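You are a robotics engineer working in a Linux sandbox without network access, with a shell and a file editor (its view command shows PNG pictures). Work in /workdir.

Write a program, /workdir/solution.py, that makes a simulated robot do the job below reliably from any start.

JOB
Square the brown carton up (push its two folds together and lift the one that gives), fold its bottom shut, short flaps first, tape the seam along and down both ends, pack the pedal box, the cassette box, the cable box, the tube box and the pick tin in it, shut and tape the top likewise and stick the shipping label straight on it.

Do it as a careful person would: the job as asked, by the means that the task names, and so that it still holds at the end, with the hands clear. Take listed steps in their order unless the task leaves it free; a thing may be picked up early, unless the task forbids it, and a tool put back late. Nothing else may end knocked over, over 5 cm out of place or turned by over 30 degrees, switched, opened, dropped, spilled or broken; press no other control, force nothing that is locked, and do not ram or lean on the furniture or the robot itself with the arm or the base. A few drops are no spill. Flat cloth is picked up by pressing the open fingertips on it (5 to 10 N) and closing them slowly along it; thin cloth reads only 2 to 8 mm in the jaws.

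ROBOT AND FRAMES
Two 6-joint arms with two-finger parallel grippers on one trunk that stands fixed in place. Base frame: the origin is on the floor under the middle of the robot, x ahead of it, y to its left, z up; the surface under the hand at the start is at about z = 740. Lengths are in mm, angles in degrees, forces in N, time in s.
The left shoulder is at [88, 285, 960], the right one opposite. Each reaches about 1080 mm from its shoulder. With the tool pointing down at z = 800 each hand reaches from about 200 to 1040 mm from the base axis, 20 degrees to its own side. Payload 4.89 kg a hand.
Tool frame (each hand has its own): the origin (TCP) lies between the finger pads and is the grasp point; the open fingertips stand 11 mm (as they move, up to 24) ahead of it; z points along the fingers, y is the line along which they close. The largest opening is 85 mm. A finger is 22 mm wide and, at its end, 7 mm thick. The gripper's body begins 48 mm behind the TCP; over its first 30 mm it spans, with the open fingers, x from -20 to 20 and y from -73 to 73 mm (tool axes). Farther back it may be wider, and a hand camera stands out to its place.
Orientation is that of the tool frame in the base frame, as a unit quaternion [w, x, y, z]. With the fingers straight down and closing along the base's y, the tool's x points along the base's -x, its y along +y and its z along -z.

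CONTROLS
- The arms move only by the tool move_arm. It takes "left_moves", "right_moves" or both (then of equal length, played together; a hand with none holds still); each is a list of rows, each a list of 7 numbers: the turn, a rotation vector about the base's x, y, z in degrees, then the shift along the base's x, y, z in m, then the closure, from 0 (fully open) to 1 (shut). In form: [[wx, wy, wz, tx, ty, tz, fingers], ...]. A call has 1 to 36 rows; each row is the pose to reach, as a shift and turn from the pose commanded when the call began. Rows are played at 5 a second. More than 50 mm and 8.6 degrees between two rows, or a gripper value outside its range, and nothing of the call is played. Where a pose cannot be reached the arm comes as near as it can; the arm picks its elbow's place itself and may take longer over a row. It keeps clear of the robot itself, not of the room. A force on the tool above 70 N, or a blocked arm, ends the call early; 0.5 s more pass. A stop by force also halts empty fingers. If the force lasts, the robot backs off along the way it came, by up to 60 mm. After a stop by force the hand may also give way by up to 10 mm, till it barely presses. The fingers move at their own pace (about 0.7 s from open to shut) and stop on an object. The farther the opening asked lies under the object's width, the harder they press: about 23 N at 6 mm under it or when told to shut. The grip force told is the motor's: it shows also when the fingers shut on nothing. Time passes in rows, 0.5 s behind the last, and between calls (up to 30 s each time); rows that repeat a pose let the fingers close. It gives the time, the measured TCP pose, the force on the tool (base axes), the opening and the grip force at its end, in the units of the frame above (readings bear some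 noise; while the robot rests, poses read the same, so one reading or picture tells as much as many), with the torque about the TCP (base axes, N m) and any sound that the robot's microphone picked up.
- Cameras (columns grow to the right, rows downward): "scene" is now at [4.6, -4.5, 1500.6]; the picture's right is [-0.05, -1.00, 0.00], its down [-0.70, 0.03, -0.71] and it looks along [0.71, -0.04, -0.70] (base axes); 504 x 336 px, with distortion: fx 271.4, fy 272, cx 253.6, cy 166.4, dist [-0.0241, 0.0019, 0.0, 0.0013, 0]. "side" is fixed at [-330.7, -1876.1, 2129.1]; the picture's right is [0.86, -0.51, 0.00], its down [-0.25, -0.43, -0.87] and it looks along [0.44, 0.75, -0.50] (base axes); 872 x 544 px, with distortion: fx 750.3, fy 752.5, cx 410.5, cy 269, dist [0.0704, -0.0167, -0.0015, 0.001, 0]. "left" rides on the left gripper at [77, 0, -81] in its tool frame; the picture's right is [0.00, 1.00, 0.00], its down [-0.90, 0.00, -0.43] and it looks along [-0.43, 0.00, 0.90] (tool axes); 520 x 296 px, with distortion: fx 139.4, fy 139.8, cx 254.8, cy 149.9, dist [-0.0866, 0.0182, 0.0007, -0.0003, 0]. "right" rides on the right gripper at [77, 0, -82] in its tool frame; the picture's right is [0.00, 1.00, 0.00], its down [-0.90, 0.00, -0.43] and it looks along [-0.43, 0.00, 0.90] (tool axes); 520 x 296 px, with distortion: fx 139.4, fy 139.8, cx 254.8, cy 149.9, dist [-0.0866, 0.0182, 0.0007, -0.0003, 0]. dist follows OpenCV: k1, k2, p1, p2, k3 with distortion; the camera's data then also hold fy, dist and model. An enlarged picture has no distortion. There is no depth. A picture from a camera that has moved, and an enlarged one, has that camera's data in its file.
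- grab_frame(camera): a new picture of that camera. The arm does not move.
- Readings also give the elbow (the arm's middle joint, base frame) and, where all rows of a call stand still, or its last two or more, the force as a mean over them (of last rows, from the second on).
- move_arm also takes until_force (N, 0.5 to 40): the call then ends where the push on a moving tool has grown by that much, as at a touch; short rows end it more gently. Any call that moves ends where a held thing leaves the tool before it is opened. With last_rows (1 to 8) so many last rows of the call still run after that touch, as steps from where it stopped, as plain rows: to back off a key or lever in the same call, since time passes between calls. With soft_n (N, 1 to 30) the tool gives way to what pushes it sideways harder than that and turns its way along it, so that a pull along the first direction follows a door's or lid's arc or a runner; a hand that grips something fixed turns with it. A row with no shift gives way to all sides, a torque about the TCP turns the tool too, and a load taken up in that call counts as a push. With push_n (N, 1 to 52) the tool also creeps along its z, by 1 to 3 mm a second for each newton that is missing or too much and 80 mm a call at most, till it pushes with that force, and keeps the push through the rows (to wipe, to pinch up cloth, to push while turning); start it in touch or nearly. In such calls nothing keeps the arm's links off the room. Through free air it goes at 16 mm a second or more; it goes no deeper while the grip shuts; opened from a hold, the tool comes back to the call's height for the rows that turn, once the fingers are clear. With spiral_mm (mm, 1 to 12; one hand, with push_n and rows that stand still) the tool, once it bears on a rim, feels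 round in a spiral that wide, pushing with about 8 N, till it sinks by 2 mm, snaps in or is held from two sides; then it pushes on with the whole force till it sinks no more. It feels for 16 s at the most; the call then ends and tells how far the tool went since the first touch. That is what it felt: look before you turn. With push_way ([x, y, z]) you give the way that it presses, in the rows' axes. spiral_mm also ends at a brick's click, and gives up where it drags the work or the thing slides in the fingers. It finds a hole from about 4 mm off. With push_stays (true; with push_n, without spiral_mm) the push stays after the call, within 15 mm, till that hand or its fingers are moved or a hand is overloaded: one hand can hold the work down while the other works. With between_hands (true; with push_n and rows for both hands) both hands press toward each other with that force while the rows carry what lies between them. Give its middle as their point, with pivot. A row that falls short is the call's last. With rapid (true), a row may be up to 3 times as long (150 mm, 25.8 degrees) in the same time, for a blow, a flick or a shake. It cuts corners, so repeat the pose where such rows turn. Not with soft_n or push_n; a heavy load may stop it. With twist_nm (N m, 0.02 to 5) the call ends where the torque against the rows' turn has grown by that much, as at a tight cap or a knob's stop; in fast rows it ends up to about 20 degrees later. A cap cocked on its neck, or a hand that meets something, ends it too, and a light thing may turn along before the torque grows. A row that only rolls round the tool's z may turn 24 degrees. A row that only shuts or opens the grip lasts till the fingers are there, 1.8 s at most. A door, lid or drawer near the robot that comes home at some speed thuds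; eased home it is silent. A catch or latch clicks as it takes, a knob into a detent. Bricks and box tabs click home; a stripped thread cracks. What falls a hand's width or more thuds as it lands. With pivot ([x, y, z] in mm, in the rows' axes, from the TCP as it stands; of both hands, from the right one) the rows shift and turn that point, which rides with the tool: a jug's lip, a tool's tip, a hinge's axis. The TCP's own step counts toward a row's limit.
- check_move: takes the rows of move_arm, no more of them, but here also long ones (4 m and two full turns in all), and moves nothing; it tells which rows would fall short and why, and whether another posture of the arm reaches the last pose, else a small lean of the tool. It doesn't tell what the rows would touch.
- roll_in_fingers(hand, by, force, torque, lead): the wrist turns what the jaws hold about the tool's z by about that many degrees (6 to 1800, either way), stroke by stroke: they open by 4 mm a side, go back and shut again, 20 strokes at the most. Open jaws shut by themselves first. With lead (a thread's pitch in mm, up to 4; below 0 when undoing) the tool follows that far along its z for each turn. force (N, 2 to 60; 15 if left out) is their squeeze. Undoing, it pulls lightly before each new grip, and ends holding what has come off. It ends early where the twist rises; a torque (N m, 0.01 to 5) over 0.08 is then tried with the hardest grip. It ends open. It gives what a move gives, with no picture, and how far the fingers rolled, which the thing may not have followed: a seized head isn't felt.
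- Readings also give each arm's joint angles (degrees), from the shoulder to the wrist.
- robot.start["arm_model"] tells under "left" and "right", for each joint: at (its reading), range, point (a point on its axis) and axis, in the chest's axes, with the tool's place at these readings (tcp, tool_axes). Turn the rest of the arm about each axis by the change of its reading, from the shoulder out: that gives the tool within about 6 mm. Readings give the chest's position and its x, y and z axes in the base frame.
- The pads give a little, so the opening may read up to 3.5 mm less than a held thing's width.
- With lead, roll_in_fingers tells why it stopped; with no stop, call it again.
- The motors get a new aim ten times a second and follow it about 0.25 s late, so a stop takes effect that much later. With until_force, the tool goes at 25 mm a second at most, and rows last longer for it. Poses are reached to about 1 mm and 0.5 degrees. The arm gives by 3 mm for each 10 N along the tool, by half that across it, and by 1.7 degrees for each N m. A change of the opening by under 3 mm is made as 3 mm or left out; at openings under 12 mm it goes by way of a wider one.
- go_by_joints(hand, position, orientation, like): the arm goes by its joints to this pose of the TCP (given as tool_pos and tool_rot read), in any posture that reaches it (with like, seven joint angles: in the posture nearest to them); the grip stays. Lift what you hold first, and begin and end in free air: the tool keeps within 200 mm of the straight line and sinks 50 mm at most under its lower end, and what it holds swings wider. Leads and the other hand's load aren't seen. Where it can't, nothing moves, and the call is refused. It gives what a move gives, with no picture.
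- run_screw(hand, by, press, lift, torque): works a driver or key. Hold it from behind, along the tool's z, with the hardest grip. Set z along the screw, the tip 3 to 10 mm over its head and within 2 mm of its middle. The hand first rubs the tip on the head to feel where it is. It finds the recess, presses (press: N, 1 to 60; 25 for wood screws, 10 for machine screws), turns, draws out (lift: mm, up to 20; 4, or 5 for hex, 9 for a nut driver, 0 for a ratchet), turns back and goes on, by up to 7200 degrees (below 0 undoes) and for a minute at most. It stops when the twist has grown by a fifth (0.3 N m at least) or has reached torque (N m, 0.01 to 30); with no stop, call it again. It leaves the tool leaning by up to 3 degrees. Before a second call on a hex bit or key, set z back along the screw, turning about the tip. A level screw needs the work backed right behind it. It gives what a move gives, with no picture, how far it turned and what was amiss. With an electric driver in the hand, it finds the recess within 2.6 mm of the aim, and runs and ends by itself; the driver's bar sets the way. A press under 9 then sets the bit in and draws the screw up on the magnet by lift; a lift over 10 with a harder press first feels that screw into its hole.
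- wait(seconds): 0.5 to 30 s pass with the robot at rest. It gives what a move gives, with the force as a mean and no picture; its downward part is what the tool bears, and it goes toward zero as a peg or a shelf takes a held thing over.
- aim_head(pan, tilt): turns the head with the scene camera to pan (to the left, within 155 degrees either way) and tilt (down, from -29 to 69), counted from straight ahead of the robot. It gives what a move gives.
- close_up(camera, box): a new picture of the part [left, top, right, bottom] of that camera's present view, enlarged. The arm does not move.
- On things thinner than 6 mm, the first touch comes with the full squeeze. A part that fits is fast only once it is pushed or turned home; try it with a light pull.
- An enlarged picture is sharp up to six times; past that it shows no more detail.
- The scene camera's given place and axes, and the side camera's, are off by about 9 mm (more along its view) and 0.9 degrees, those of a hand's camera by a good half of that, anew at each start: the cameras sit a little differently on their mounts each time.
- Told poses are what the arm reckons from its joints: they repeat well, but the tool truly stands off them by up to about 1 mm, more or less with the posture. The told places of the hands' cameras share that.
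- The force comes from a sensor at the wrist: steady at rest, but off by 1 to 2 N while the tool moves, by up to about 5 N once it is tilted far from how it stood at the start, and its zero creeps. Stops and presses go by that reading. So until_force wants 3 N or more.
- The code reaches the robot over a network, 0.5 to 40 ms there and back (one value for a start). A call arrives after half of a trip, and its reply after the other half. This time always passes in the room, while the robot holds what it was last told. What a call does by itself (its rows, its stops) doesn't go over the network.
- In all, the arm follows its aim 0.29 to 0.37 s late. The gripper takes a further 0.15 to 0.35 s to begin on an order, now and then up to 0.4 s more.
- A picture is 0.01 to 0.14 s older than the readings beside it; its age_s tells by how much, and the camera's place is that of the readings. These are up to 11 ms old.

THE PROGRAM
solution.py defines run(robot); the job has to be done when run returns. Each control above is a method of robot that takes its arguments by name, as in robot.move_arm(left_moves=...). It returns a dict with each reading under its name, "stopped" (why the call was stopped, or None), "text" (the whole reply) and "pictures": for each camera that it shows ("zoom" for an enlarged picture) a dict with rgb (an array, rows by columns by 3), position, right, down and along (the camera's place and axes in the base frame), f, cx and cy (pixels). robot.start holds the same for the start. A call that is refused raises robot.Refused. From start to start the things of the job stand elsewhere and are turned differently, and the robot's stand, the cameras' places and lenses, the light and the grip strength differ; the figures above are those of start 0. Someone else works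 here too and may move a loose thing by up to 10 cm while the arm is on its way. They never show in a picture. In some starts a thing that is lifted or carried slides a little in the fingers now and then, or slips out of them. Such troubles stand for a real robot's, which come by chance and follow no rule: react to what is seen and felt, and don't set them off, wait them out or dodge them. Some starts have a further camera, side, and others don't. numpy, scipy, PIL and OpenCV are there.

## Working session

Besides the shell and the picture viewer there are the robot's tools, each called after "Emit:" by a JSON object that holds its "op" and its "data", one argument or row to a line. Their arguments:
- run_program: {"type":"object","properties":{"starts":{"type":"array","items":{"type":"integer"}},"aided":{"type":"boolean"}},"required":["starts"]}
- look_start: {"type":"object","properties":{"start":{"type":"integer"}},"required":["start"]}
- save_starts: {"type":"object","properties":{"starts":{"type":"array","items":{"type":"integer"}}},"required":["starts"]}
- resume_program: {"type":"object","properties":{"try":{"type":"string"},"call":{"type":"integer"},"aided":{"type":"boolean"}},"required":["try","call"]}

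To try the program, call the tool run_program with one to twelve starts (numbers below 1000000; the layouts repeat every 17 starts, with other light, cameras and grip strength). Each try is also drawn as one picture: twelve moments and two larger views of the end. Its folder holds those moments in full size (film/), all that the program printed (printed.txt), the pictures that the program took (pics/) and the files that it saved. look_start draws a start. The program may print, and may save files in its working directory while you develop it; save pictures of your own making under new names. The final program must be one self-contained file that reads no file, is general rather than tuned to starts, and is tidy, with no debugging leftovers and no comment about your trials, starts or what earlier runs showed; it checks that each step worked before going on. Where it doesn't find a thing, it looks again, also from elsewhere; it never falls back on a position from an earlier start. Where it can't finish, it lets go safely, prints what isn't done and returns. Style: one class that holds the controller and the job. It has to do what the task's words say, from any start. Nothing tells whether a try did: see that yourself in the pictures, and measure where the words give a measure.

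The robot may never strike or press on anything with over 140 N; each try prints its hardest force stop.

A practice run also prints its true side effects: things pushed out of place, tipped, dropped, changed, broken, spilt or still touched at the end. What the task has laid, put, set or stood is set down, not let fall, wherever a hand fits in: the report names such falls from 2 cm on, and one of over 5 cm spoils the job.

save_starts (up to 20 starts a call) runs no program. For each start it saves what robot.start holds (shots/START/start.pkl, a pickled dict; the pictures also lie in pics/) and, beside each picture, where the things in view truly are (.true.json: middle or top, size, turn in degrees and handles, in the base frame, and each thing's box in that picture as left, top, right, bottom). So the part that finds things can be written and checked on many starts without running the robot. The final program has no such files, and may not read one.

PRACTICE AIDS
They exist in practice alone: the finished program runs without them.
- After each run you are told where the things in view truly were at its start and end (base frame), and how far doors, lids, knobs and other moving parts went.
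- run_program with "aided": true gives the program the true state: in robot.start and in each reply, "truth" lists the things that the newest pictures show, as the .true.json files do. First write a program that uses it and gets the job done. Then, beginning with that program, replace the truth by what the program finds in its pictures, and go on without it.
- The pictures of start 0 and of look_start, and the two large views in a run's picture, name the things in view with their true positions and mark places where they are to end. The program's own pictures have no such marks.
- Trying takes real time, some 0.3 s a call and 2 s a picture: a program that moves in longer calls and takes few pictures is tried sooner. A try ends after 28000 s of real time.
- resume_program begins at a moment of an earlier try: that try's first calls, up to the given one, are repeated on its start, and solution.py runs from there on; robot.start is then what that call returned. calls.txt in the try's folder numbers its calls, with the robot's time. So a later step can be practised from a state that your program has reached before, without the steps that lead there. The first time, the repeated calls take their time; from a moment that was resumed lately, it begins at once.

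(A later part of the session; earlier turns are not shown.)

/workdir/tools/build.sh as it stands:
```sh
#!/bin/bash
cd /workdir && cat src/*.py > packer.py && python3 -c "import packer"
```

```bash
cd /workdir && cat solution.py | head -80 && ls
```

```text
import sys; sys.path[:0]=['/workdir','/workdir/tmp']
from dev import *
def run(robot):
    s=Dev(robot); s.restore('097_start70',2)
    c=s.places[CARTON]; a=s.aim[LEFT]; piv=a.p+a.R@vec(11,0,tip_reach(40))
    def tw(t):
        R=rot(Z,t); s.go(LEFT,Pose(piv+R@(a.p-piv),R@a.R),turn=3); seen=s.glance(CARTON)
        s.log('twist',t,s.wall(),seen,s.force(LEFT),vec(*s.state['left_wrist_torque'])*100)
    for t in (0,3,6,9,12,15,18,12,6,0,-6,-12,0): tw(t)
__pycache__
dev.py
grip.pkl
kin.py
lib.py
packer.py
pics
runs
shots
solution.py
src
stages.py
start0
tmp
tools
```

Emit:
{"op": "resume_program", "data": {
  "try": "097_start70",
  "call": 132,
  "aided": true
}}

```text
start 70: the program ran to its end; ended at 226 s after 26 calls; force stops 0; side effects: wj carton back bottom is still touched; wj carton front bottom is still touched; picture: runs/098_start70/film.png
truly, at the start (base frame, mm): brown carton middle [759.0, 91.0, 742.0], turned -72.0 degrees; pedal box middle [907.0, 403.0, 764.0], turned -99.0 degrees; brown carton inside top [716.0, 77.0, 818.0], turned -72.0 degrees; cassette box middle [819.0, 421.0, 780.0], turned -104.0 degrees; cable box middle [728.0, 450.0, 759.0], turned -98.0 degrees; tube box middle [855.0, 299.0, 762.0], turned -14.0 degrees; pick tin middle [719.0, 335.0, 755.0], turned -8.0 degrees; shipping label middle [805.0, -429.0, 815.0], turned -99.0 degrees; brown carton back bottom flap middle [722.0, -79.0, 751.0], turned to 0.0 degrees (shut 90.0, open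 0.0); brown carton front bottom flap middle [674.0, 63.0, 742.0], turned to 0.0 degrees (shut 90.0, open 0.0); red tape gun middle [786.0, -229.0, 769.0], turned -11.0 degrees; brown carton left bottom flap middle [667.0, 98.0, 748.0], turned to 0.0 degrees (shut 90.0, open 0.0); brown carton back wall middle [806.0, -51.0, 751.0], turned to 178.0 degrees (shut 90.0, open 0.0); white order tray middle [806.0, 383.0, 746.0], turned -102.0 degrees; brown carton left wall middle [748.0, 124.0, 748.0], turned to 2.0 degrees (shut 90.0, open 0.0)
truly, at the end (base frame, mm): brown carton middle [659.0, -57.0, 866.0], turned -40.0 degrees; pedal box middle [907.0, 403.0, 764.0], turned -99.0 degrees; brown carton inside top [708.0, 2.0, 911.0], turned -40.0 degrees; cassette box middle [819.0, 421.0, 780.0], turned -104.0 degrees; cable box middle [728.0, 450.0, 759.0], turned -98.0 degrees; tube box middle [855.0, 299.0, 762.0], turned -14.0 degrees; pick tin middle [719.0, 335.0, 755.0], turned -8.0 degrees; shipping label middle [805.0, -429.0, 815.0], turned -99.0 degrees; brown carton left bottom flap middle [653.0, 46.0, 913.0], turned to 90.0 degrees (shut 90.0, open 0.0); brown carton back bottom flap middle [738.0, 27.0, 917.0], turned to 90.3 degrees (shut 90.0, open 0.0); brown carton front bottom flap middle [684.0, -28.0, 917.0], turned to 90.3 degrees (shut 90.0, open 0.0); brown carton back wall middle [762.0, 57.0, 866.0], turned to 92.6 degrees (shut 90.0, open 0.0); brown carton left wall middle [625.0, 71.0, 866.0], turned to 87.4 degrees (shut 90.0, open 0.0); brown carton right bottom flap middle [768.0, -46.0, 913.0], turned to 90.0 degrees (shut 90.0, open 0.0); brown carton right wall middle [797.0, -71.0, 866.0], turned to 87.4 degrees (shut 90.0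, open 0.0); brown carton left top flap middle [625.0, 71.0, 781.0], turned to 0.0 degrees (shut 90.0, open 0.0)
truly, parts that move: brown carton back bottom flap turns from 90 (shut) to 0 (open) degrees: 0 at the start, -2.9 to 90.3 on the way, 90.3 at the end; brown carton front bottom flap turns from 90 (shut) to 0 (open) degrees: 0 at the start, 0 to 90.3 on the way, 90.3 at the end; brown carton left bottom flap turns from 90 (shut) to 0 (open) degrees: 0 at the start, 0 to 98.8 on the way, 90 at the end; brown carton back wall turns from 90 (shut) to 0 (open) degrees: 178 at the start, 85.8 to 178 on the way, 92.6 at the end; brown carton left wall turns from 90 (shut) to 0 (open) degrees: 2 at the start, 2 to 94.2 on the way, 87.4 at the end; brown carton left top flap turns from 90 (shut) to 0 (open) degrees: 0 at the start, 0 to 0 on the way, 0 at the end; brown carton front top flap turns from 90 (shut) to 0 (open) degrees: 0 at the start, -1.5 to 1.7 on the way, 1 at the end; brown carton back top flap turns from 90 (shut) to 0 (open) degrees: 0 at the start, -0.3 to 0.4 on the way, 0.4 at the end
[2] t=191 twist 0 (wall 87.4) (710,2,51.4) [-2.6  2.8 14. ] [7. 0. 6.]
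[4] t=194 twist 3 (wall 87.8) (714,-4,50.2) [-1.6  1.1 13.6] [ 0. -5. -8.]
[6] t=196 twist 6 (wall 87.8) (709,2,51.3) [-0.4  0.3 13.4] [  1.  -6. -11.]
[8] t=199 twist 9 (wall 87.8) (707,4,50.4) [ 0.3  1.4 12.7] [ -2. -11. -12.]
[10] t=202 twist 12 (wall 87.9) (707,3,51.6) [ 0.5  0.1 13.3] [ -3.  -3. -12.]
[12] t=205 twist 15 (wall 87.9) (714,-4,50.1) [ 2.2 -1.2 13. ] [  1.  -8. -11.]
[14] t=208 twist 18 (wall 87.9) (707,2,51.4) [ 2.7 -0.5 13.6] [ -1.  -8. -12.]
[16] t=211 twist 12 (wall 87.9) (714,-3,49.5) [-0.8  0.5 13.5] [-2. -3. 18.]
[18] t=214 twist 6 (wall 87.7) (706,4,50.5) [-1.5  0.7 13.3] [-4.  0. 17.]
[20] t=217 twist 0 (wall 87.5) (706,5,50.4) [ 0.1  0.2 13.1] [-1. -9. 17.]
[22] t=220 twist -6 (wall 87.4) (706,4,51.6) [-1.   1.2 14.1] [-7.  5. 15.]
[24] t=223 twist -12 (wall 87.4) (705,5,50.8) [-1.1  0.1 13.1] [-6. -2. 18.]
[26] t=226 twist 0 (wall 87.4) (706,4,50.6) [-0.2 -0.2 13. ] [ -3.  -8. -11.]
```

```bash
cd /workdir && cat dev.py && sed -n 120,140p runs/097_start70/calls.txt | cut -c1-200
```

```text
import time, pickle, traceback
import packer
from packer import *
np.set_printoptions(precision=1, suppress=True, linewidth=220)
def fmt(v):
    if isinstance(v,(float,np.floating)): return f'{v:.2f}' if abs(v)<2 else f'{v:.1f}'
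    if isinstance(v,Place): return f'({v.p[0]:.0f},{v.p[1]:.0f},{v.yaw:.1f})'
    if isinstance(v,(tuple,list)): return '('+' '.join(fmt(x) for x in v)+')'
    return str(v)
class Dev(CartonPacker):
    verbose=False
    def __init__(s, robot):
        s.T={}; s.n=0; s.t0=time.time(); s.collect(robot.start); s.fmax=0; super().__init__(robot)
    def collect(s,r):
        for t in r.get('truth') or []: s.T[t['name'].replace('brown carton ','')]=dict(t,stamp=s.n)
    def call(s,control,**a):
        s.n+=1; r=super().call(control,**a); s.collect(r)
        side='left hand' in (r.get('stopped') or '') and 'left the tool' in r['stopped'] and LEFT not in s.loads
        if r.get('stopped') and 'by as much as was asked' not in r['stopped'] and not side: print(f'[{s.n}] STOP',r['stopped'][:150])
        if control=='move_arm' and 'short' in r['text']: print(f'[{s.n}] SHORT',[l[:200] for l in r['text'].split('\n') if 'short' in l])
        h=[l for l in r['text'].split('\n') if 'heard' in l and 'rip' not in l]
        if h: (s.note if 'snap' in h[0] else s.log)(h[0][:80])
        if r.get('stopped') and 'left the tool' in r['stopped'] and s.loads and not side:
            s.log('SLIP',[l.name for l in s.loads.values()],[s.pose(k).p for k in s.loads],'since',r['t']-s.gripped)
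        if not s.loads and 't' in r: s.gripped=r['t']
        if s.trace and control=='move_arm': s.snap()
        return r
    trace=None
    def snap(s):
        cam,p,span=s.trace; n=s.n; s.T0=dict(s.T); v=s.look(cam,p,span); cv2.imwrite(f'tr_{n:03d}.png',v.rgb[...,::-1].clip(0,255)); s.n=n
        new={k:t for k,t in s.T.items() if t['stamp']>n}
        t=new.get('inside'); fl=' '.join(f"{k.replace(' flap','').replace('bottom','b').replace('top','t')}={t['now']:.0f}" for k,t in sorted(new.items()) if 'flap' in k and abs(t['now'])>3)
        s.log('F',s.force(LEFT),s.force(RIGHT),t and (vec(*t['top'][:2]),t['yaw']),fl)
        for t in new.values(): t['stamp']=n
    def note(s,*a):
        line=' '.join([f"[{s.n}] t={s.state['t']:.0f}",*map(fmt,a)])
        print(line,file=open('notes.txt','a'))
        if s.verbose and a[0]!='glance': print(line)
    def log(s,*a): print(f"[{s.n}] t={s.state['t']:.0f}",*map(fmt,a))
    def true(s,k,key='centre'): return vec(*s.T[k][key])-Z*s.table
    def true_flat(s):
        t=s.T['inside']; return Place(vec(*t['top'][:2],0)+rot(Z,t['yaw']+90)@vec(45,-75,0),t['yaw']+90)
    def true_gun(s):
        t=s.T['red tape gun']; return Place(vec(*t['handles'][0])-Z*s.table,t['yaw'])
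    def glance(s,name,*a,**k):
        sight=s.sights[name]; fits=[]
        def spy(view,p):
            f=sight.spot(view,p); fits.append(f); return f
        s.sights[name]=sight._replace(spot=spy)
        try: r=super().glance(name,*a,**k)
        finally: s.sights[name]=sight
        s.note('glance',name,*([fits[-1].place,fits[-1].fit] if fits[-1] else []))
        s.misses+=r is None
        if (r is None and s.misses<6 and not (name==LABEL and s.level)) or (name in s.watch): s.log('see' if r else 'MISS',name,*([fits[-1].place,fits[-1].fit] if fits[-1] else []))
        return r
    watch=(); misses=0
    def play(s,first=0,last=99):
        for k,(name,step) in enumerate(s.steps()):
            if first<=k<=last:
                try: step()
                except Exception:
                    s.log('FAILED',k,traceback.format_exc()[-500:]); return False
                s.note('DONE',k,name,f'real {time.time()-s.t0:.0f}',*([s.wall()] if s.T else []))
                pickle.dump({a:getattr(s,a,None) for a in KEEP},open(f'state{k}.pkl','wb'))
        s.log('ALL DONE'); return True
    def push_folds(s,flat,*a):
        if s.T: s.note('flat err',err(flat,s.true_flat()))
        return super().push_folds(flat,*a)
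    def check_grip_on_gun(s):
        g=super().check_grip_on_gun(); s.note('gun grip',s.first_hub,g.p-gun_grip().p,angle_between(g,gun_grip())); return g
    def inspect(s,point,*a):
        old=dict(s.boxes); super().inspect(point,*a)
        for k,b in s.boxes.items():
            if b is not old.get(k): s.note('inspect',k,b.p,b.size,rotvec(b.R))
    def drift(s,place):
        seen=s.glance(CARTON)
        return seen and ((seen.p-place.p)@rot(Z,place.yaw),seen.yaw-place.yaw)
    def calibrate(s):
        super().calibrate(); s.note('mounts',np.concatenate(list(s.mounts.values())))
    def wall(s):
        k=max(('left wall','right wall','back wall'),key=lambda k:s.T.get(k,{'stamp':-1})['stamp']); t=s.T.get(k)
        return t and ('wall',t['now'] if k!='back wall' else 180-t['now'])
    def restore(s,run,k):
        for a,v in pickle.load(open(f'/workdir/runs/{run}/state{k}.pkl','rb')).items(): setattr(s,a,v)
KEEP='boxes table aim lenses gains mounts places level height hold work_spot turning_spot gun_home'.split()
def err(a,b,period=360): return f"({(a.p-b.p)[0]:.1f},{(a.p-b.p)[1]:.1f},{wrap(a.yaw-b.yaw,period):.1f})"

class Dropper(Dev):
    """emulates slips: drops[name]=share of the way from the tray to the entry (>1: on the way down)"""
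    drops={}
    def stow(s,item,grasp):
        if item.name in s.drops:
            share=s.drops.pop(item.name); _,box,goal=best_slot(grasp,[b for b in s.boxes.values() if abs(b.p[0])<78 and abs(b.p[1])<114])
            a=s.aim[LEFT]; e=placed(s.places[CARTON],raised(goal,OVER_FLAPS+grasp.grip.p[2]))._replace(opening=a.opening)
            s.loads.pop(LEFT); way=[between(a,e,k) for k in np.linspace(0,1,12)[1:]]+[e]*3
            k=int(share*11); way=[w._replace(opening=OPEN if i>=k-2 else a.opening) for i,w in enumerate(way)]
            s.go(LEFT,*way); raise RuntimeError('emulated drop of '+item.name)
        super().stow(item,grasp)
    def inspect(s,point,*a):
        n=s.n; super().inspect(point,*a); c=s.places[CARTON]; S=getattr(s,'S',[]); s.S=S; truth={}
        for it in ITEMS:
            t=s.T.get(it.name)
            if t and t['stamp']>n:
                truth[it.name]=tr=((vec(*t['centre'])-Z*s.table-c.p)@rot(Z,c.yaw),t['size'],round(wrap(t['yaw']-c.yaw,180)),t['tilt'])
                s.note('   true',it.name,*tr)
        S.append((s.n,c,truth)); pickle.dump(S,open('inspections.pkl','wb'))
    def packing(s,items=ITEMS):
        for item in items:
            try: s.attempt(s.pack_item,item,iter([s.pick]+4*[s.retrieve]),tries=4)
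            except RuntimeError as e: s.log('FAILED',item.name,e); s.release(LEFT); continue
            b=s.boxes[item.name]; s.log('packed',item.name,b.p,b.size)
120 161.1 s move_arm
121 163.5 s move_arm
122 163.5 s close_up
123 167.4 s move_arm
124 172.3 s move_arm
125 176.3 s move_arm
126 181.3 s move_arm
127 184.0 s move_arm
128 185.0 s move_arm
129 188.8 s move_arm
130 189.8 s move_arm
131 190.8 s move_arm
132 190.8 s close_up
133 192.8 s close_up
134 197.2 s move_arm
135 197.2 s close_up
136 198.2 s move_arm
137 201.2 s move_arm
138 202.9 s move_arm
139 202.9 s grab_frame
140 203.0 s close_up
```

```bash
cd /workdir && sh tools/build.sh && cp packer.py solution.py && wc -l solution.py && python3 -c "import solution" && grep -n "truth\|open(\|pickle" solution.py; md5sum solution.py
```

```text
2002 solution.py
056d59a4215833bfee01f30e48b38cd2  solution.py
```

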